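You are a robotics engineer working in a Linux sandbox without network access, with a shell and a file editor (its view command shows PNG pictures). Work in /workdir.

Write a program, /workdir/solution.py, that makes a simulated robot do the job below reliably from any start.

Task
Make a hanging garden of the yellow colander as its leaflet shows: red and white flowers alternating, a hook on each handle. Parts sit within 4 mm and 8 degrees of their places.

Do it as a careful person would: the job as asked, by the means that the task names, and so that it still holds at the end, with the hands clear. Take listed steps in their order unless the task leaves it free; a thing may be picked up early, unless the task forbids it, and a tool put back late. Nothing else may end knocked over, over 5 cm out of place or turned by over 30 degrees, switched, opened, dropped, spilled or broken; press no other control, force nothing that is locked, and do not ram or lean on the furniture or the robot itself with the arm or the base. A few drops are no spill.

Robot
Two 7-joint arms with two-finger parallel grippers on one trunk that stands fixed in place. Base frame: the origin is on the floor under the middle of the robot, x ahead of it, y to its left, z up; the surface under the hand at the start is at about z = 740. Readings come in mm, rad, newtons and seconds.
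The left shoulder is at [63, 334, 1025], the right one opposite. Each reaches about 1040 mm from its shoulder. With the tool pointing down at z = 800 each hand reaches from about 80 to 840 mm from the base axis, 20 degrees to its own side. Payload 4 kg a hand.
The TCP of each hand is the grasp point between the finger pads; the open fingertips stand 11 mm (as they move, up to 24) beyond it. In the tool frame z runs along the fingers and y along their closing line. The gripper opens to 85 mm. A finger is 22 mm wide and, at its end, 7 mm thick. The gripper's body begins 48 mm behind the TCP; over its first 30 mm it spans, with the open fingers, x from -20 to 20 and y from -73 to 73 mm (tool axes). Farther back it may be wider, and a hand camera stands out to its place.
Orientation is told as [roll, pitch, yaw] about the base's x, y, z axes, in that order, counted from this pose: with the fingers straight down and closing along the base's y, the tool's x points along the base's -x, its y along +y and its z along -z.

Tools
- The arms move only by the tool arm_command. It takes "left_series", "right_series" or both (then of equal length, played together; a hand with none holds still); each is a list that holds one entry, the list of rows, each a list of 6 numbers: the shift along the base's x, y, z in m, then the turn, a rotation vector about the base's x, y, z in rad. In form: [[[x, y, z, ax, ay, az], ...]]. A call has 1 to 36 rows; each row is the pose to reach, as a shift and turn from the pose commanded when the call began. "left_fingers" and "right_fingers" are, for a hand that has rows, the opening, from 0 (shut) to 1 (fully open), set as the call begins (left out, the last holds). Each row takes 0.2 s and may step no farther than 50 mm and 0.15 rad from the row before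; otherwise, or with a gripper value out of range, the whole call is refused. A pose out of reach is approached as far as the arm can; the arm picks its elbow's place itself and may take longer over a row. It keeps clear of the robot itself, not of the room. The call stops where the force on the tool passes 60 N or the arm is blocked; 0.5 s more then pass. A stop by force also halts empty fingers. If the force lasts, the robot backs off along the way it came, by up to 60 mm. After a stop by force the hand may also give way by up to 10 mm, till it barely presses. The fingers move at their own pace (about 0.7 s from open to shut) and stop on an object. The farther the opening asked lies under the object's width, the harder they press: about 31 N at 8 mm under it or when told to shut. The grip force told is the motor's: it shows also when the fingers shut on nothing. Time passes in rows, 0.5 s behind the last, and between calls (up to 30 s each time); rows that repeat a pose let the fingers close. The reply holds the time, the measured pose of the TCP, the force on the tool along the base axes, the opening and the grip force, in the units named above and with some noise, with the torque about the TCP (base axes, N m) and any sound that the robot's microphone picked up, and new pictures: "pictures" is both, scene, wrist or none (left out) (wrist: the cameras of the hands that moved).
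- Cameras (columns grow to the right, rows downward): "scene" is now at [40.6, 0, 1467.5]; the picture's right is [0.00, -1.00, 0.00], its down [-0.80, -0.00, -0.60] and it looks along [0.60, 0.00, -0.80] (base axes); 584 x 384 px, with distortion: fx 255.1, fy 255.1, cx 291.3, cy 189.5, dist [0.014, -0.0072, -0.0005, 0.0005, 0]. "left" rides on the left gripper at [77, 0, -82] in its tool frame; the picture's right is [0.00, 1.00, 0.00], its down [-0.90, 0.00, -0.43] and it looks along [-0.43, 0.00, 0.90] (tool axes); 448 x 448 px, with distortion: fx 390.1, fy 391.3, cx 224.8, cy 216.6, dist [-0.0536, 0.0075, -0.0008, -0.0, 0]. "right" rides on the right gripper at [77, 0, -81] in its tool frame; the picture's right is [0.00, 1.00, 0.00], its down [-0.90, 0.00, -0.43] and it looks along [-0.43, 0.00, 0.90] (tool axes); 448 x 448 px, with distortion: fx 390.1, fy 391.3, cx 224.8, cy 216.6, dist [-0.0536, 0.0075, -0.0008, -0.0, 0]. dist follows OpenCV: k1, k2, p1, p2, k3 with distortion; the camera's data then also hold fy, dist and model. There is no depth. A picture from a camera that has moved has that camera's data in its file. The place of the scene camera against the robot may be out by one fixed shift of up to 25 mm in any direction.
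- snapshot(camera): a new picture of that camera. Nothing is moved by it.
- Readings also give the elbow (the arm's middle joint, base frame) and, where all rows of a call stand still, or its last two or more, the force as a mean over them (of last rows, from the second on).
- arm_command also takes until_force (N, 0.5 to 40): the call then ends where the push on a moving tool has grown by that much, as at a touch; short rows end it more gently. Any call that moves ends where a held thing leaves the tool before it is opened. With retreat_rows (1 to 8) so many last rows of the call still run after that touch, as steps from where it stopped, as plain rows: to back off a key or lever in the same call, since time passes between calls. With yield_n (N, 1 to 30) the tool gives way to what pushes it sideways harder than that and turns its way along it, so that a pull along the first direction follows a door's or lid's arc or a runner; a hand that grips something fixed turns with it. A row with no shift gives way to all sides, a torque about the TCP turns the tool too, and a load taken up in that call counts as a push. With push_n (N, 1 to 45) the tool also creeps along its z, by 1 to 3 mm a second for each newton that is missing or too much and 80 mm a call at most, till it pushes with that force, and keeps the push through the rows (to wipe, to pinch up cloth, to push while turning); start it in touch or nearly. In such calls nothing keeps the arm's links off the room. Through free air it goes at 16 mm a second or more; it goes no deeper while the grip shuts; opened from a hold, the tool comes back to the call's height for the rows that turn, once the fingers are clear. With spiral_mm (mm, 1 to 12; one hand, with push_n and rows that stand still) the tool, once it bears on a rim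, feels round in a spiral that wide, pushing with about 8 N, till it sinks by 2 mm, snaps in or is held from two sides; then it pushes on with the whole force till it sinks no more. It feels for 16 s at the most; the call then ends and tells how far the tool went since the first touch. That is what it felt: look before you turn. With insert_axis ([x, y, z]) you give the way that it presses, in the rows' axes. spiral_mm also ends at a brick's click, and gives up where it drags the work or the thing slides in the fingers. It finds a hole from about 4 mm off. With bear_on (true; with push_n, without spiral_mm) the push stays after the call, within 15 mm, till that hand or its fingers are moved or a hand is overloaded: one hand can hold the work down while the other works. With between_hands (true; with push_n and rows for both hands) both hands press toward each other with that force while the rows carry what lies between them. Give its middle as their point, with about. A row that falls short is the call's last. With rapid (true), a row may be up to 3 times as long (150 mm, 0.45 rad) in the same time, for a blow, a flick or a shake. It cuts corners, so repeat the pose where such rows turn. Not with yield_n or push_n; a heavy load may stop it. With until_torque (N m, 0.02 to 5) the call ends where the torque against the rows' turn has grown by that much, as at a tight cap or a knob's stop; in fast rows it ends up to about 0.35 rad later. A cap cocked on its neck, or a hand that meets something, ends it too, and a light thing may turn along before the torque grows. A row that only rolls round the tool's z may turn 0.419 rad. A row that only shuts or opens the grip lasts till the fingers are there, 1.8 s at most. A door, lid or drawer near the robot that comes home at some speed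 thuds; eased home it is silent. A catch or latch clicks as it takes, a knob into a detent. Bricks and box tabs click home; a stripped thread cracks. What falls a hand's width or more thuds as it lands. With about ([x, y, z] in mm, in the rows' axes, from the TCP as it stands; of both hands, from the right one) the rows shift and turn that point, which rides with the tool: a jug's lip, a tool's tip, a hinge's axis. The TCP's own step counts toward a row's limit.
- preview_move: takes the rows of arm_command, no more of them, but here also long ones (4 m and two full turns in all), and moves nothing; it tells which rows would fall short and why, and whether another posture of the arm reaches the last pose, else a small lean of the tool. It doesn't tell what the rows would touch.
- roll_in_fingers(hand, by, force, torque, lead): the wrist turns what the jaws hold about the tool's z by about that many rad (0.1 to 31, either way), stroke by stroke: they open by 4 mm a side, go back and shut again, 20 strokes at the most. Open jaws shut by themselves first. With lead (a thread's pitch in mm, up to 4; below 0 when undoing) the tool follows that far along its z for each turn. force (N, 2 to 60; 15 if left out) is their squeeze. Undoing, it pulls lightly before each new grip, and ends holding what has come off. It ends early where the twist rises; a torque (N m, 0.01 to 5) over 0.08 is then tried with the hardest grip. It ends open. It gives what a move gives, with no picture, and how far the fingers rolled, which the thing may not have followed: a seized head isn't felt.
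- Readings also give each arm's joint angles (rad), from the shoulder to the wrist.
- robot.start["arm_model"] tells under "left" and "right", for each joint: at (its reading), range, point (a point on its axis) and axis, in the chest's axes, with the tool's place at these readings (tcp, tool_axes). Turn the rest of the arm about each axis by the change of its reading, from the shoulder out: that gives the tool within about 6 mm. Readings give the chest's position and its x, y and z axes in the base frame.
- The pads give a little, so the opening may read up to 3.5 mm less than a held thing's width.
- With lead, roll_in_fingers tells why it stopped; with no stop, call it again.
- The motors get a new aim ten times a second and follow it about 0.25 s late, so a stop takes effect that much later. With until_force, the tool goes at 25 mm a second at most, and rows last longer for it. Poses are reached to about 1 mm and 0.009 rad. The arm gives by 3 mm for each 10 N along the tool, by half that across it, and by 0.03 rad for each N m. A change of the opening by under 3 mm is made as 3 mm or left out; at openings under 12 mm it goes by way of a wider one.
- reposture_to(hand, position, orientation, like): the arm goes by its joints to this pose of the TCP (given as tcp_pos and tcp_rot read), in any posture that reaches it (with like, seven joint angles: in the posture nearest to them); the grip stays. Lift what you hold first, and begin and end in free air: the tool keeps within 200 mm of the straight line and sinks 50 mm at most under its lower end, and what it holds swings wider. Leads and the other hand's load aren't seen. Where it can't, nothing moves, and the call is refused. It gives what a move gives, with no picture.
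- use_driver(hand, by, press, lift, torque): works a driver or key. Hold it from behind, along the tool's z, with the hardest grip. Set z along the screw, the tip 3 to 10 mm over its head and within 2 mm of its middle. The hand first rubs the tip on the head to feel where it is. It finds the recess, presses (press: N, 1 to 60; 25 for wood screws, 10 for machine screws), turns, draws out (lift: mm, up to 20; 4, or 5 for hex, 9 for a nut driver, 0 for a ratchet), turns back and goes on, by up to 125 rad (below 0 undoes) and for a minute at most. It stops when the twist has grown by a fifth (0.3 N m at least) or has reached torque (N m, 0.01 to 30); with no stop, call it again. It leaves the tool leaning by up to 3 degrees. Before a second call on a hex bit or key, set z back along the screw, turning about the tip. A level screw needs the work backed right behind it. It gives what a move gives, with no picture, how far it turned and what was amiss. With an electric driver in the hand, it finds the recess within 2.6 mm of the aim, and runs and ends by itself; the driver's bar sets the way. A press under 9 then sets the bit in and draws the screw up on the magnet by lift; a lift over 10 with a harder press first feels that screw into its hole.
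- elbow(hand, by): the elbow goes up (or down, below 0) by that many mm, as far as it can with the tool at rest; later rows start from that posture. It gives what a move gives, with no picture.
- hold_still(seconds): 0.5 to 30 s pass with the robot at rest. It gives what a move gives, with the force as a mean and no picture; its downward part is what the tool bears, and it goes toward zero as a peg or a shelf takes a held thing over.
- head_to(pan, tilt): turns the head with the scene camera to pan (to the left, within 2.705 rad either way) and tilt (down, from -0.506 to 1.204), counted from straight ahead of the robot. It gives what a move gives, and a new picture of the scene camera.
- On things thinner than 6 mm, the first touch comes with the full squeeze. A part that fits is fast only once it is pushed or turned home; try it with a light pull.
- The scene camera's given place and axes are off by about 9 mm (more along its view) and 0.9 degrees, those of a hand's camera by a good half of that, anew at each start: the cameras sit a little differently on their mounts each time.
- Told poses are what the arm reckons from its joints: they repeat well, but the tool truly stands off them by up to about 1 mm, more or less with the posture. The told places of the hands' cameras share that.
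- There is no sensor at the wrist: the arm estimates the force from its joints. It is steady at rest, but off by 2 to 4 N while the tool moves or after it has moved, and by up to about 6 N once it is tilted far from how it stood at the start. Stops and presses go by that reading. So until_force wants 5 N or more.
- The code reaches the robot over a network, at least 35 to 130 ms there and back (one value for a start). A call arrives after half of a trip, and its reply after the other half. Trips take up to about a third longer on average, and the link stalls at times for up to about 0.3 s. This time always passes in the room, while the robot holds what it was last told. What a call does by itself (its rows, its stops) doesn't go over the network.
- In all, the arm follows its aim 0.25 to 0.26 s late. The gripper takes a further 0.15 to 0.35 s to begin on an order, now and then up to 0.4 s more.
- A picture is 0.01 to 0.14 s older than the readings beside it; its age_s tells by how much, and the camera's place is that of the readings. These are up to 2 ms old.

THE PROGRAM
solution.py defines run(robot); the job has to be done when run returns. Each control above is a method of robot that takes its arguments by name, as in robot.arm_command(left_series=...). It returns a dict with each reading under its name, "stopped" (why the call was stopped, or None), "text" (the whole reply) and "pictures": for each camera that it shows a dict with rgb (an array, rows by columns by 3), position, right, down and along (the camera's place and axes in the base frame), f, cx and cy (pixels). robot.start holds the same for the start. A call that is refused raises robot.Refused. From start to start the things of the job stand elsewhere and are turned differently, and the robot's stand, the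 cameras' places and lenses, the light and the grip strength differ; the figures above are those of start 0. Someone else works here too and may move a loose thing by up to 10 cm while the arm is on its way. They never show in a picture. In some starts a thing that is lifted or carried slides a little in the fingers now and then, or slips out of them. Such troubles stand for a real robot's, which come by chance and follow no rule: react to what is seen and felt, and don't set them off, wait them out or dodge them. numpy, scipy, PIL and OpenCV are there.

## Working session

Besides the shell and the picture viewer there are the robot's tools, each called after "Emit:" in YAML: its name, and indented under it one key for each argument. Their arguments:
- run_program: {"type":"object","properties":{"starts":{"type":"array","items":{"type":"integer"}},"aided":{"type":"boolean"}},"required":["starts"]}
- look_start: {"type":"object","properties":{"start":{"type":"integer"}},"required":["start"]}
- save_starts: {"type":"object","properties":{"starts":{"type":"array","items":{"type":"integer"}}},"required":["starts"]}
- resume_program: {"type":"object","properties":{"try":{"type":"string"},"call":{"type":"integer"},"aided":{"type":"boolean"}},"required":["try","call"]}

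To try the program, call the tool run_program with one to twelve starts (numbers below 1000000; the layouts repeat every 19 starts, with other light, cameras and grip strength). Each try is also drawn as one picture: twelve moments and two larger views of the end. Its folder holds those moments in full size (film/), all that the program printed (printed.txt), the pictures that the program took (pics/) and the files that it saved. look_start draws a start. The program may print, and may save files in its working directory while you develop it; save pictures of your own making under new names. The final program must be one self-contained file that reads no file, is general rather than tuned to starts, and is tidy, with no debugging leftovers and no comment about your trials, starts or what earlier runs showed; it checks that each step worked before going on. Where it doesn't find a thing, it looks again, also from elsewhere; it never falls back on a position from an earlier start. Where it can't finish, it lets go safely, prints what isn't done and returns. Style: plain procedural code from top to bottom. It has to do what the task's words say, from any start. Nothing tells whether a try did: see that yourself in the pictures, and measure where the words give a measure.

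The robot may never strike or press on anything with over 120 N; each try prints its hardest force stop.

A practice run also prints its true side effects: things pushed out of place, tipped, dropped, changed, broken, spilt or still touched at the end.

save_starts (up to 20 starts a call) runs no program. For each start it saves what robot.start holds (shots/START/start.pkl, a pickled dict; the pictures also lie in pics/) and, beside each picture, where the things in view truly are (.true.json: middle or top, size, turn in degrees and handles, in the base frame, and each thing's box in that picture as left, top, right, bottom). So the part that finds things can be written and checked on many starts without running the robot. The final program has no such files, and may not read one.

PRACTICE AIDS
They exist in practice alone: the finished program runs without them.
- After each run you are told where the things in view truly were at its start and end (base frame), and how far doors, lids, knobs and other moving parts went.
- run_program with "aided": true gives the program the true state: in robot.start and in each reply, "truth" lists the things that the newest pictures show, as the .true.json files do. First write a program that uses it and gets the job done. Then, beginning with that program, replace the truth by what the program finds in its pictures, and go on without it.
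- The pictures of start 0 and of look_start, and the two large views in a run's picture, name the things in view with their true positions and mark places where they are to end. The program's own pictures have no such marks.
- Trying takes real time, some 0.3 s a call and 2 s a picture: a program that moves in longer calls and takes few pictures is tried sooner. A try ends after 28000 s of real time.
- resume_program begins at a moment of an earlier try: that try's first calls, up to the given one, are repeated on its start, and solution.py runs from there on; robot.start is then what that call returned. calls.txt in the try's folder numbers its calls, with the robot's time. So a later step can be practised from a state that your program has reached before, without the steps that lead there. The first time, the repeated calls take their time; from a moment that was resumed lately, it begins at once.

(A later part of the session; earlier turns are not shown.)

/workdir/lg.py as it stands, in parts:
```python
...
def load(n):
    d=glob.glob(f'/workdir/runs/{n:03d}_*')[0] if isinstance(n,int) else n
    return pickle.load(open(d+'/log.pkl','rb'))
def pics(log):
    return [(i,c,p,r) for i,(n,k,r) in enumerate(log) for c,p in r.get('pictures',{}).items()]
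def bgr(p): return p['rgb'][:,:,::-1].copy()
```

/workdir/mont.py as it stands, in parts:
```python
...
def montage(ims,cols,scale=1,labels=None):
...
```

Emit:
run_program:
  starts: [16,21]
  aided: true

```text
start 16: the program ran to its end; ended at 92 s after 55 calls; force stops 0; side effects: none; picture: runs/010_start16/film.png
truly, at the start (base frame, mm): yellow colander middle [506.0, 252.0, 805.0], turned -8.0 degrees; blue cup stopper middle [720.0, 427.0, 756.0], turned -107.0 degrees; cork pot disc middle [546.0, 545.0, 751.0], turned 89.0 degrees; clay watering cup middle [717.0, 258.0, 780.0], turned 64.0 degrees; round drain pad middle [714.0, 350.0, 750.0], turned 95.0 degrees; white flower plug middle [639.0, -340.0, 788.0], turned 14.0 degrees; red flower plug middle [582.0, -97.0, 788.0], turned 0.0 degrees; little clay pot middle [511.0, -178.0, 767.0], turned -139.0 degrees; white flower plug middle [744.0, -388.0, 788.0], turned -175.0 degrees; little clay pot middle [550.0, 6.0, 767.0], turned -78.0 degrees; red flower plug middle [736.0, -193.0, 788.0], turned 103.0 degrees; little clay pot middle [709.0, -51.0, 767.0], turned -110.0 degrees; large steel hook middle [831.0, -120.0, 770.0], turned -66.0 degrees; little clay pot middle [619.0, -171.0, 767.0], turned 168.0 degrees; red flower plug middle [439.0, -62.0, 788.0], turned -140.0 degrees; little clay pot middle [700.0, 33.0, 767.0], turned 80.0 degrees
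truly, at the end (base frame, mm): yellow colander middle [506.0, 252.0, 805.0], turned -8.0 degrees; blue cup stopper middle [720.0, 427.0, 756.0], turned -107.0 degrees; cork pot disc middle [546.0, 545.0, 751.0], turned 89.0 degrees; clay watering cup middle [717.0, 258.0, 780.0], turned 64.0 degrees; round drain pad middle [714.0, 350.0, 750.0], turned 95.0 degrees; white flower plug middle [639.0, -340.0, 788.0], turned 14.0 degrees; red flower plug middle [582.0, -97.0, 788.0], turned 0.0 degrees; little clay pot middle [511.0, -178.0, 767.0], turned -139.0 degrees; white flower plug middle [744.0, -388.0, 788.0], turned -175.0 degrees; little clay pot middle [550.0, 6.0, 767.0], turned -78.0 degrees; red flower plug middle [736.0, -193.0, 788.0], turned 103.0 degrees; little clay pot middle [709.0, -51.0, 767.0], turned -110.0 degrees; little clay pot middle [619.0, -171.0, 767.0], turned 168.0 degrees; red flower plug middle [439.0, -62.0, 788.0], turned -140.0 degrees; little clay pot middle [700.0, 33.0, 767.0], turned 80.0 degrees; little clay pot middle [402.0, 51.0, 767.0], turned -57.0 degrees
[519.00385521 259.52165609 740.        ]
right (array([505.70505274, 252.13217474, 739.01005891]), np.float64(0.9051164981521651), array([-4.74738130e+00, -1.64206835e+00,  3.19355708e+00, -8.40632657e-03,
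       -5.49031795e-03, -3.23956550e-03]), np.float64(0.34100534212786365), [133, 126, 104, 127, 131, 122])
450 -100 [421.4, -116.1, 1052.4] [58.0, -337.9, 1446.0]
740 0 [710.0, -14.5, 1052.2] [305.9, -200.1, 1341.0]
760 -250 [727.5, -253.7, 1053.7] [285.1, -287.0, 1378.2]
760 -450 [727.2, -444.8, 1053.3] [295.0, -345.0, 1374.0]
450 -420 [417.7, -412.4, 1052.3] [-2.0, -342.0, 1440.9]
left (array([505.63028545, 251.88987836, 738.03362415]), np.float64(0.9084163461610925), array([-1.31168228e+00,  9.69186416e-01, -2.38786900e+00, -1.95679210e-03,
        5.56127796e-04, -4.50352182e-03]), np.float64(0.30165648258173205), [133, 133, 126, 131, 129, 131])
500 150 [470.7, 162.6, 1053.6] [225.8, 498.1, 1373.1]
800 150 [767.6, 157.4, 1052.4] [403.0, 385.0, 1262.0]
800 450 [767.2, 445.0, 1053.3] [343.0, 518.9, 1272.0]
500 420 [468.0, 413.4, 1052.9] [80.0, 554.9, 1380.0]

start 21: the program ran to its end; ended at 89 s after 55 calls; force stops 0; side effects: none; picture: runs/010_start21/film.png
truly, at the start (base frame, mm): yellow colander middle [566.0, 83.0, 805.0], turned 4.0 degrees; blue cup stopper middle [671.0, 316.0, 756.0], turned -89.0 degrees; cork pot disc middle [499.0, 370.0, 751.0], turned 2.0 degrees; clay watering cup middle [888.0, 319.0, 780.0], turned -108.0 degrees; round drain pad middle [827.0, 526.0, 750.0], turned -179.0 degrees; white flower plug middle [654.0, -339.0, 788.0], turned 137.0 degrees; red flower plug middle [548.0, -366.0, 788.0], turned -162.0 degrees; little clay pot middle [600.0, -166.0, 767.0], turned -17.0 degrees; white flower plug middle [353.0, -61.0, 788.0], turned -79.0 degrees; little clay pot middle [345.0, -216.0, 767.0], turned -48.0 degrees; red flower plug middle [820.0, -426.0, 788.0], turned -103.0 degrees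; little clay pot middle [451.0, -268.0, 767.0], turned -153.0 degrees; large steel hook middle [731.0, -251.0, 770.0], turned -81.0 degrees; little clay pot middle [699.0, -151.0, 767.0], turned -114.0 degrees; red flower plug middle [594.0, -257.0, 788.0], turned 113.0 degrees; little clay pot middle [847.0, -266.0, 767.0], turned 129.0 degrees
truly, at the end (base frame, mm): yellow colander middle [566.0, 83.0, 805.0], turned 4.0 degrees; blue cup stopper middle [671.0, 316.0, 756.0], turned -89.0 degrees; cork pot disc middle [499.0, 370.0, 751.0], turned 2.0 degrees; clay watering cup middle [888.0, 319.0, 780.0], turned -108.0 degrees; round drain pad middle [827.0, 526.0, 750.0], turned -179.0 degrees; white flower plug middle [654.0, -339.0, 788.0], turned 137.0 degrees; red flower plug middle [548.0, -366.0, 788.0], turned -162.0 degrees; little clay pot middle [600.0, -166.0, 767.0], turned -17.0 degrees; white flower plug middle [353.0, -61.0, 788.0], turned -79.0 degrees; little clay pot middle [345.0, -216.0, 767.0], turned -48.0 degrees; red flower plug middle [820.0, -426.0, 788.0], turned -103.0 degrees; little clay pot middle [451.0, -268.0, 767.0], turned -153.0 degrees; large steel hook middle [731.0, -251.0, 770.0], turned -81.0 degrees; little clay pot middle [699.0, -151.0, 767.0], turned -114.0 degrees; red flower plug middle [594.0, -257.0, 788.0], turned 113.0 degrees; little clay pot middle [847.0, -266.0, 767.0], turned 129.0 degrees
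[614.18019544  90.37406408 740.        ]
right (array([566.47699273,  83.34709571, 739.71491213]), np.float64(0.08163768978515142), array([-5.73857931e+00, -2.74831102e+00, -2.71584958e+00, -1.34980135e-03,
       -1.99638183e-03,  4.87362015e-03]), np.float64(0.17019795718041258), [132, 128, 120, 128, 124, 123])
450 -100 [421.7, -116.8, 1053.4] [57.2, -338.2, 1446.0]
740 0 [710.0, -14.3, 1052.7] [312.9, -214.0, 1340.8]
760 -250 [728.3, -253.9, 1053.6] [285.9, -300.9, 1378.0]
760 -450 [727.0, -444.4, 1052.7] [292.9, -357.2, 1373.9]
450 -420 [417.8, -412.8, 1053.0] [-1.9, -332.2, 1440.9]
left (array([566.42290256,  82.95500024, 738.36459413]), np.float64(0.08211390624242004), array([ 6.19898229e-01, -3.23917392e-01, -1.51651705e+00, -5.27243464e-03,
       -6.92480603e-04, -9.22417176e-04]), np.float64(0.23221322774565872), [133, 130, 113, 126, 131, 117])
500 150 [469.3, 161.7, 1052.5] [73.1, 319.1, 1444.9]
800 150 [768.7, 157.4, 1052.7] [327.9, 190.9, 1318.0]
800 450 [767.3, 445.3, 1053.1] [351.1, 294.8, 1327.0]
500 420 [467.5, 413.5, 1053.3] [44.2, 358.1, 1443.9]
```

```bash
cd /workdir; ls; ls dev runs; cat dev/a_motion.py
```

```text
ba1.pkl
ba1.py
ba2.pkl
ba2.py
dev
geo.py
lg.py
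me.py
me2.py
me3.py
mont.py
pics
runs
shots
solution.py
start0
v
dev:
a_motion.py
b_camera.py
c_colander.py
m0.py
r1.py
rec.py
x0.py
x1.py

runs:
002_start1
003_start0
004_start3
005_start0
006_start0
007_start0
008_start0
010_start16
010_start21
"""Build the hanging garden in the yellow colander, in the order of its leaflet.

Lengths are in mm and angles in rad, in the robot's base frame. A hand's attitude is a heading (the
side that its camera is on) and a lean (how far the fingers point that way instead of straight
down), so the closing line is always level.
"""
from types import SimpleNamespace

import cv2
import numpy as np
from scipy import ndimage
from scipy.optimize import least_squares
from scipy.spatial import cKDTree
from scipy.spatial.transform import Rotation

UP = np.array([0.0, 0.0, 1.0])
SHOULDER = {"left": np.array([60.0, 330.0, 1025.0]), "right": np.array([60.0, -330.0, 1025.0])}
WRIST_BACK = 309.5
MAX_REACH = 724.0
CAMERA_AT = np.array([77.0, 0.0, -82.0])
CAMERA_ALONG = np.array([-0.43, 0.0, 0.903])
LOOK_DOWN = 0.44

rig = SimpleNamespace()


# ---------------------------------------------------------------- moving the arms

def wrap(angle, period=2 * np.pi):
    return (angle + period / 2) % period - period / 2


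def level(angle):
    return np.array([np.cos(angle), np.sin(angle), 0.0])


def bearing(vector):
    return np.arctan2(vector[1], vector[0])


def turn(angle):
    return np.array([level(angle), level(angle + np.pi / 2), UP]).T


def apart(a, b):
    return np.hypot(a[0] - b[0], a[1] - b[1])


def tool_axes(heading, lean):
    ahead = level(heading)
    return np.array([ahead * np.cos(lean) + UP * np.sin(lean), level(heading - np.pi / 2),
                     ahead * np.sin(lean) - UP * np.cos(lean)]).T


def outward(hand, point):
    return bearing(np.asarray(point)[:2] - SHOULDER[hand][:2])


def unwound(hand, point, heading):
    """The heading that the wrist reaches without turning the camera past the shoulder."""
    return outward(hand, point) + wrap(heading - outward(hand, point))


def tool_frame(hand):
    axes = Rotation.from_euler("xyz", rig.reading[hand + "_tcp_rot"]).as_matrix() @ np.diag([-1.0, 1.0, -1.0])
    return np.array(rig.reading[hand + "_tcp_pos"], float), axes


def tool_pose(hand):
    pos, axes = tool_frame(hand)
    return pos, unwound(hand, pos, np.arctan2(axes[0, 1], -axes[1, 1])), np.arctan2(axes[2, 0], -axes[2, 2])


def wrist_from_shoulder(hand, pos, heading, lean):
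    return pos - WRIST_BACK * tool_axes(heading, lean)[:, 2] - SHOULDER[hand]


def within_reach(hand, pos, heading, lean):
    """The point itself, or the nearest one at that height that the arm reaches."""
    wrist = wrist_from_shoulder(hand, pos, heading, lean)
    spare = np.sqrt(max(MAX_REACH ** 2 - wrist[2] ** 2, 1.0)) / np.hypot(*wrist[:2])
    return pos - np.append(wrist[:2], 0.0) * max(0.0, 1 - spare)


def command(hand, rows, opening=None, **options):
    options[hand + "_series"] = [np.array(rows, float).tolist()]
    if opening is not None:
        options[hand + "_fingers"] = float(np.clip(opening / 85, 0, 1))
    rig.reading = rig.robot.arm_command(**options)
    return rig.reading["stopped"]


def move(hand, pos, heading=None, lean=None, opening=None, step=36.0, settle=1, **options):
    """Go straight to a pose. Returns why the move was stopped, or None."""
    pos0, heading0, lean0 = tool_pose(hand)
    pos = np.asarray(pos, float)
    heading = heading0 if heading is None else unwound(hand, pos, heading)
    lean = lean0 if lean is None else lean
    swing = np.hypot(heading - heading0, lean - lean0)
    count = int(max(1, np.ceil(np.linalg.norm(pos - pos0) / step), np.ceil(swing / 0.11)))
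    if count > 22:
        middle = (heading + heading0) / 2, (lean + lean0) / 2
        return (move(hand, within_reach(hand, (pos + pos0) / 2, *middle), *middle, opening, step, 0, **options)
                or move(hand, pos, heading, lean, None, step, settle, **options))
    axes0 = tool_frame(hand)[1]
    rows = []
    for share in list(np.arange(1, count + 1) / count) + [1.0] * settle:
        attitude = heading0 + (heading - heading0) * share, lean0 + (lean - lean0) * share
        point = within_reach(hand, pos0 + (pos - pos0) * share, *attitude) if share < 1 else pos
        rows.append([*(point - pos0) / 1000, *Rotation.from_matrix(tool_axes(*attitude) @ axes0.T).as_rotvec()])
    return command(hand, rows, opening, **options)


def move_exactly(hand, pos, heading, lean, **options):
    stopped = move(hand, pos, heading, lean, **options)
    for _ in range(2):
        if not stopped and np.linalg.norm(tool_frame(hand)[0] - pos) > 0.7:
            stopped = move(hand, pos, heading, lean)
    return stopped


def set_fingers(hand, opening):
    command(hand, np.zeros((5, 6)), opening)
    return rig.reading[hand + "_opening"]


def rise(hand, height, **options):
    pos, heading, lean = tool_pose(hand)
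    if pos[2] < height - 2:
        return move(hand, within_reach(hand, np.array([pos[0], pos[1], height]), heading, lean), **options)
    return None


def travel(hand, pos, heading, lean, height, opening=None):
    """Go up to a safe height and across to above a point."""
    goal = within_reach(hand, np.array([pos[0], pos[1], max(height, pos[2])]), heading, lean)
    return rise(hand, height, settle=0) or move(hand, goal, heading, lean, opening)


def park(hand):
    side = np.sign(SHOULDER[hand][1])
    travel(hand, np.array([400.0, side * 400.0, 1100.0]), 0.0, 0.0, rig.table + 300, opening=85)


def view(hand, target, distance, spin=0.0, lean=LOOK_DOWN):
    """Take a picture of a point from above with an empty hand."""
    heading = outward(hand, target) + spin
    pos = target - tool_axes(heading, lean) @ (CAMERA_AT + CAMERA_ALONG * distance)
    pos = within_reach(hand, pos, heading, lean)
    if travel(hand, pos, heading, lean, min(pos[2], rig.table + 260), opening=85):
        raise RuntimeError("the %s arm was stopped on its way" % hand)
    return snapshot(hand)
```

```bash
cd /workdir; cat dev/b_camera.py dev/c_colander.py dev/rec.py; tail -n 90 solution.py; cat lg.py mont.py
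```

```text
# ---------------------------------------------------------------- cameras

def camera_of(picture, mount):
    """A picture with its camera's place, corrected by the measured error of the mount."""
    axes = Rotation.from_matrix(np.array([picture["right"], picture["down"], picture["along"]]).T).as_matrix()
    lens = np.array([[picture["f"], 0, picture["cx"]], [0, picture["fy"], picture["cy"]], [0, 0, 1.0]])
    return SimpleNamespace(at=picture["position"] + axes @ mount[:3], lens=lens, picture=picture,
                           axes=axes @ Rotation.from_rotvec(mount[3:]).as_matrix(),
                           dist=np.array(picture["dist"], float), rgb=picture["rgb"])


def snapshot(name):
    return camera_of(rig.robot.snapshot(camera=name)["pictures"][name], rig.mount[name])


def project(cam, points):
    local = (np.asarray(points, float) - cam.at) @ cam.axes
    x, y = np.moveaxis(np.clip(local[..., :2] / np.maximum(local[..., 2:], 1.0), -1.6, 1.6), -1, 0)
    k1, k2, p1, p2, k3 = cam.dist
    r2 = x * x + y * y
    gain = 1 + r2 * (k1 + r2 * (k2 + r2 * k3))
    bent = np.stack([x * gain + 2 * p1 * x * y + p2 * (r2 + 2 * x * x),
                     y * gain + 2 * p2 * x * y + p1 * (r2 + 2 * y * y)], -1)
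    return bent * np.diag(cam.lens)[:2] + cam.lens[:2, 2]


def unproject(cam, pixels, height):
    """Where the rays of pixels reach a height."""
    flat = cv2.undistortPoints(np.asarray(pixels, float).reshape(-1, 1, 2), cam.lens, cam.dist).reshape(-1, 2)
    rays = np.c_[flat, np.ones(len(flat))] @ cam.axes.T
    return cam.at + rays * ((height - cam.at[2]) / np.minimum(rays[:, 2], -0.05))[:, None]


def sample(image, pixels):
    pixels = np.asarray(pixels, np.float32)
    grid = pixels.reshape(-1, pixels.shape[-2], 2)
    values = cv2.remap(image, grid, None, cv2.INTER_LINEAR, borderMode=cv2.BORDER_CONSTANT)
    return values.reshape(pixels.shape[:-1] + image.shape[2:])


def blobs(mask, least=1):
    """Masks of the connected parts of a mask, the largest first."""
    count, labels, stats, _ = cv2.connectedComponentsWithStats(mask.astype(np.uint8))
    order = sorted(range(1, count), key=lambda i: -stats[i, 4])
    return [labels == i for i in order if stats[i, 4] >= least]


def middle_of(mask):
    return np.argwhere(mask).mean(0)[::-1]


def match_pattern(cam, pixels, pattern, yaws, cell):
    """The place and yaw at which most points of a standing pattern fall on the given pixels."""
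    seen = np.array([unproject(cam, pixels, rig.table + z)[:, :2] for z in pattern[:, 2]])
    best = (0, None, None)
    for yaw in yaws:
        origins = (seen - (pattern @ turn(yaw).T)[:, None, :2]).reshape(-1, 2)
        origins = origins[np.abs(origins - cam.at[:2]).max(1) < 900]
        cells = np.floor(origins / cell).astype(int)
        low = cells.min(0)
        votes = np.zeros(cells.max(0) - low + 1, np.float32)
        np.add.at(votes, tuple((cells - low).T), 1)
        votes = cv2.GaussianBlur(votes, (0, 0), 0.8)
        if votes.max() > best[0]:
            peak = (np.array(np.unravel_index(votes.argmax(), votes.shape)) + low + 0.5) * cell
            best = (votes.max(), origins[np.linalg.norm(origins - peak, axis=1) < 1.5 * cell].mean(0), yaw)
    return np.append(best[1], rig.table), best[2]


# ---------------------------------------------------------------- the colander, and the hand cameras' mounts

def drain_holes():
    """The holes of the colander, with x along its handles and z from the table."""
    half = [(72.2, 6.5, 51.4), (75.3, 17.6, 55.7), (81.8, 6.4, 60.5), (81.7, 23.9, 63.8), (88.3, 12.7, 68.8),
            (89.9, 23.9, 74.0), (95.3, 6.4, 77.8), (97.3, 17.6, 83.5), (101.6, 6.5, 89.3)]
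    cluster = np.array([(89.2, 0.0, 68.8)] + [(x, side * y, z) for x, y, z in half for side in (1, -1)])
    bottom = ([np.zeros(3)] + [12.8 * level(k * np.pi / 3) for k in range(6)]
              + [25.3 * level(0.258 + k * np.pi / 6) for k in range(12)])
    return np.vstack([np.array(bottom) + 29.6 * UP] + [cluster @ turn(0.151 + k * np.pi / 3).T for k in range(6)])


def yellowness(cam):
    red, green, blue = np.moveaxis(cv2.GaussianBlur(cam.rgb.astype(np.float32), (0, 0), 0.8), -1, 0)
    return np.minimum(red, green) - 0.8 * blue


def dots_on_yellow(cam):
    yellow = yellowness(cam)
    around = cv2.morphologyEx(yellow, cv2.MORPH_CLOSE, cv2.getStructuringElement(cv2.MORPH_ELLIPSE, (19, 19)))
    depth = (around - yellow) / np.maximum(around, 50)
    count, labels, stats, _ = cv2.connectedComponentsWithStats(((depth > 0.35) & (around > 50)).astype(np.uint8))
    dots = [i for i in range(1, count) if 4 <= stats[i, 4] <= 220 and max(stats[i, 2:4]) <= 18
            and stats[i, 4] > 0.45 * stats[i, 2] * stats[i, 3]]
    return np.array(ndimage.center_of_mass(np.clip(depth - 0.25, 0, 0.4), labels, dots)).reshape(-1, 2)[:, ::-1]


def spot_colander():
    """Rough place of the largest yellow thing in the head camera."""
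    for pan, tilt in ((0.0, 0.95), (0.4, 0.85), (-0.4, 0.85)):
        cam = camera_of(rig.robot.head_to(pan=pan, tilt=tilt)["pictures"]["scene"], np.zeros(6))
        red, green, blue = np.moveaxis(cam.rgb.astype(float), -1, 0)
        yellow = (green > 1.35 * blue + 12) & (green > 0.78 * red) & (red > 0.85 * green)
        for blob in blobs(yellow, least=800)[:1]:
            return unproject(cam, [middle_of(blob)], rig.table + 105)[0] - 105 * UP
    raise RuntimeError("the colander was not found")


def fit_drain_holes(cams, mount, free_mount):
    """Fit the colander's pose, and if asked the camera's mount, to its holes. None if they disagree."""
    holes = drain_holes()
    pairs, start = [], None
    for cam in cams:
        dots = dots_on_yellow(cam)
        if len(dots) < 50:
            continue
        origin, yaw = match_pattern(cam, dots, holes, np.arange(0, np.pi / 3, 0.03), 2.5)
        start = np.append(origin, yaw) if start is None else start
        pose = np.append(origin, [0.0, 0.0, start[3] + wrap(yaw - start[3], np.pi / 3)])
        for limit in (7.0, 4.0, 2.5, 1.5):
            def pixels_at(p):
                return project(cam, holes @ Rotation.from_euler("xyz", p[3:]).as_matrix().T + p[:3])
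            gaps, nearest = cKDTree(dots).query(pixels_at(pose))
            good = gaps < limit
            if good.sum() >= 20:
                pose = least_squares(lambda p: (pixels_at(p)[good] - dots[nearest[good]]).ravel(), pose,
                                     loss="soft_l1", x_scale="jac").x
        if good.sum() >= 50:
            pairs.append((cam.picture, holes[good], dots[nearest[good]]))
    if len(pairs) < (4 if free_mount else 1):
        return None

    def misses(p):
        return np.concatenate([(project(camera_of(picture, p[4:] if free_mount else mount),
                                        points @ turn(p[3]).T + p[:3]) - dots).ravel()
                               for picture, points, dots in pairs])

    fit = least_squares(misses, np.append(start, mount) if free_mount else start, x_scale="jac")
    if fit.fun.std() > 1.5:
        return None
    return fit.x[:3], fit.x[3], fit.x[4:], fit.fun.std(), [len(p[1]) for p in pairs]



# ---- development recorder
import pickle as _pk, traceback as _tb
class _Rec:
    def __init__(s,robot):
        s._r=robot; s.start=robot.start; s.Refused=robot.Refused; s.log=[('start',{},robot.start)]
    def __getattr__(s,n):
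        f=getattr(s._r,n)
        def g(**k):
            r=f(**k); s.log.append((n,k,r)); return r
        return g
_run=run
def run(robot):
    global REC
    REC=_Rec(robot)
    try: _run(REC)
    except Exception: print(_tb.format_exc())
    finally: _pk.dump(REC.log,open('log.pkl','wb'))
    red, green, blue = np.moveaxis(cv2.GaussianBlur(cam.rgb.astype(np.float32), (0, 0), 0.8), -1, 0)
    return np.minimum(red, green) - 0.8 * blue


def dots_on_yellow(cam):
    yellow = yellowness(cam)
    around = cv2.morphologyEx(yellow, cv2.MORPH_CLOSE, cv2.getStructuringElement(cv2.MORPH_ELLIPSE, (19, 19)))
    depth = (around - yellow) / np.maximum(around, 50)
    count, labels, stats, _ = cv2.connectedComponentsWithStats(((depth > 0.35) & (around > 50)).astype(np.uint8))
    dots = [i for i in range(1, count) if 4 <= stats[i, 4] <= 220 and max(stats[i, 2:4]) <= 18
            and stats[i, 4] > 0.45 * stats[i, 2] * stats[i, 3]]
    return np.array(ndimage.center_of_mass(np.clip(depth - 0.25, 0, 0.4), labels, dots)).reshape(-1, 2)[:, ::-1]


def spot_colander():
    """Rough place of the largest yellow thing in the head camera."""
    for pan, tilt in ((0.0, 0.95), (0.4, 0.85), (-0.4, 0.85)):
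        cam = camera_of(rig.robot.head_to(pan=pan, tilt=tilt)["pictures"]["scene"], np.zeros(6))
        red, green, blue = np.moveaxis(cam.rgb.astype(float), -1, 0)
        yellow = (green > 1.35 * blue + 12) & (green > 0.78 * red) & (red > 0.85 * green)
        for blob in blobs(yellow, least=800)[:1]:
            return unproject(cam, [middle_of(blob)], rig.table + 105)[0] - 105 * UP
    raise RuntimeError("the colander was not found")


def fit_drain_holes(cams, mount, free_mount):
    """Fit the colander's pose, and if asked the camera's mount, to its holes. None if they disagree."""
    holes = drain_holes()
    pairs, start = [], None
    for cam in cams:
        dots = dots_on_yellow(cam)
        if len(dots) < 50:
            continue
        origin, yaw = match_pattern(cam, dots, holes, np.arange(0, np.pi / 3, 0.03), 2.5)
        start = np.append(origin, yaw) if start is None else start
        pose = np.append(origin, [0.0, 0.0, start[3] + wrap(yaw - start[3], np.pi / 3)])
        for limit in (7.0, 4.0, 2.5, 1.5):
            def pixels_at(p):
                return project(cam, holes @ Rotation.from_euler("xyz", p[3:]).as_matrix().T + p[:3])
            gaps, nearest = cKDTree(dots).query(pixels_at(pose))
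            good = gaps < limit
            if good.sum() >= 20:
                pose = least_squares(lambda p: (pixels_at(p)[good] - dots[nearest[good]]).ravel(), pose,
                                     loss="soft_l1", x_scale="jac").x
        if good.sum() >= 50:
            pairs.append((cam.picture, holes[good], dots[nearest[good]]))
    if len(pairs) < (4 if free_mount else 1):
        return None

    def misses(p):
        return np.concatenate([(project(camera_of(picture, p[4:] if free_mount else mount),
                                        points @ turn(p[3]).T + p[:3]) - dots).ravel()
                               for picture, points, dots in pairs])

    fit = least_squares(misses, np.append(start, mount) if free_mount else start, x_scale="jac")
    if fit.fun.std() > 1.5:
        return None
    return fit.x[:3], fit.x[3], fit.x[4:], fit.fun.std(), [len(p[1]) for p in pairs]

def run(robot):
    rig.robot,rig.reading,rig.table=robot,robot.start,740.0
    rig.mount={k:np.zeros(6) for k in ('left','right','scene')}
    park('left');park('right')
    c=spot_colander();print(c)
    for hand,sg in (('right',-1),('left',1)):
        cams=[view(hand,c+30*UP,d,s*sg,l) for d,s,l in ((380,0,0.44),(290,-1.4,0.44),(270,-0.5,0.05),(290,0,0.8),(270,0.6,0.1),(290,1.5,0.44))]
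        print(hand,fit_drain_holes(cams,np.zeros(6),True))
        for x,y in (((450,-100),(740,0),(760,-250),(760,-450),(450,-420)) if sg<0 else ((500,150),(800,150),(800,450),(500,420))):
            view(hand,np.array([x,y,740.]),420)
            print(x,y,rig.reading[hand+'_tcp_pos'],rig.reading[hand+'_elbow'])
        park(hand)


# ---- development recorder
import pickle as _pk, traceback as _tb
class _Rec:
    def __init__(s,robot):
        s._r=robot; s.start=robot.start; s.Refused=robot.Refused; s.log=[('start',{},robot.start)]
    def __getattr__(s,n):
        f=getattr(s._r,n)
        def g(**k):
            r=f(**k); s.log.append((n,k,r)); return r
        return g
_run=run
def run(robot):
    global REC
    REC=_Rec(robot)
    try: _run(REC)
    except Exception: print(_tb.format_exc())
    finally: _pk.dump(REC.log,open('log.pkl','wb'))
import pickle,glob,numpy as np,cv2
from mont import montage
def load(n):
    d=glob.glob(f'/workdir/runs/{n:03d}_*')[0] if isinstance(n,int) else n
    return pickle.load(open(d+'/log.pkl','rb'))
def pics(log):
    return [(i,c,p,r) for i,(n,k,r) in enumerate(log) for c,p in r.get('pictures',{}).items()]
def bgr(p): return p['rgb'][:,:,::-1].copy()
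import sys,cv2,numpy as np
def montage(ims,cols,scale=1,labels=None):
    ims=[cv2.resize(i,None,fx=scale,fy=scale,interpolation=cv2.INTER_CUBIC if scale>1 else cv2.INTER_AREA) if scale!=1 else i.copy() for i in ims]
    h=max(i.shape[0] for i in ims);w=max(i.shape[1] for i in ims)
    rows=(len(ims)+cols-1)//cols
    M=np.zeros((rows*h,cols*w,3),np.uint8)
    for k,i in enumerate(ims):
        if labels: cv2.putText(i,str(labels[k]),(4,16),0,0.55,(0,255,255),2)
        M[k//cols*h:k//cols*h+i.shape[0],k%cols*w:k%cols*w+i.shape[1]]=i
    return M
if __name__=='__main__':
    out=sys.argv[1];cols=int(sys.argv[2]);sc=float(sys.argv[3]);fs=sys.argv[4:]
    cv2.imwrite(out,montage([cv2.imread(f) for f in fs],cols,sc,[f.split('/')[-1][:-4] for f in fs]))
```

```bash
cd /workdir; cat > sv.py <<'E'
import sys
from lg import *
log=load(sys.argv[1]); P=pics(log)
print(len(P),[(i,c) for i,c,p,r in P])
a,b=int(sys.argv[2]),int(sys.argv[3])
cv2.imwrite('v/sv.png',montage([bgr(p) for i,c,p,r in P[a:b]],int(sys.argv[4]),float(sys.argv[5]),[f'{i} {c}' for i,c,p,r in P[a:b]]))
E
python sv.py runs/010_start16 3 30 5 0.8; ls runs/010_start16; cat runs/010_start16/printed.txt; ls shots/16; ls shots/16/pics
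```

```text
25 [(0, 'scene'), (0, 'right'), (0, 'left'), (5, 'scene'), (7, 'right'), (9, 'right'), (11, 'right'), (13, 'right'), (16, 'right'), (19, 'right'), (22, 'right'), (24, 'right'), (26, 'right'), (28, 'right'), (30, 'right'), (33, 'left'), (35, 'left'), (37, 'left'), (39, 'left'), (42, 'left'), (45, 'left'), (48, 'left'), (50, 'left'), (52, 'left'), (54, 'left')]
calls.txt
film
film.png
log.pkl
pics
printed.txt
solution.py
[519.00385521 259.52165609 740.        ]
right (array([505.70505274, 252.13217474, 739.01005891]), np.float64(0.9051164981521651), array([-4.74738130e+00, -1.64206835e+00,  3.19355708e+00, -8.40632657e-03,
       -5.49031795e-03, -3.23956550e-03]), np.float64(0.34100534212786365), [133, 126, 104, 127, 131, 122])
450 -100 [421.4, -116.1, 1052.4] [58.0, -337.9, 1446.0]
740 0 [710.0, -14.5, 1052.2] [305.9, -200.1, 1341.0]
760 -250 [727.5, -253.7, 1053.7] [285.1, -287.0, 1378.2]
760 -450 [727.2, -444.8, 1053.3] [295.0, -345.0, 1374.0]
450 -420 [417.7, -412.4, 1052.3] [-2.0, -342.0, 1440.9]
left (array([505.63028545, 251.88987836, 738.03362415]), np.float64(0.9084163461610925), array([-1.31168228e+00,  9.69186416e-01, -2.38786900e+00, -1.95679210e-03,
        5.56127796e-04, -4.50352182e-03]), np.float64(0.30165648258173205), [133, 133, 126, 131, 129, 131])
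500 150 [470.7, 162.6, 1053.6] [225.8, 498.1, 1373.1]
800 150 [767.6, 157.4, 1052.4] [403.0, 385.0, 1262.0]
800 450 [767.2, 445.0, 1053.3] [343.0, 518.9, 1272.0]
500 420 [468.0, 413.4, 1052.9] [80.0, 554.9, 1380.0]
pics
start.pkl
000_left.json
000_left.png
000_left.true.json
000_right.json
000_right.png
000_right.true.json
000_scene.json
000_scene.png
000_scene.true.json
```

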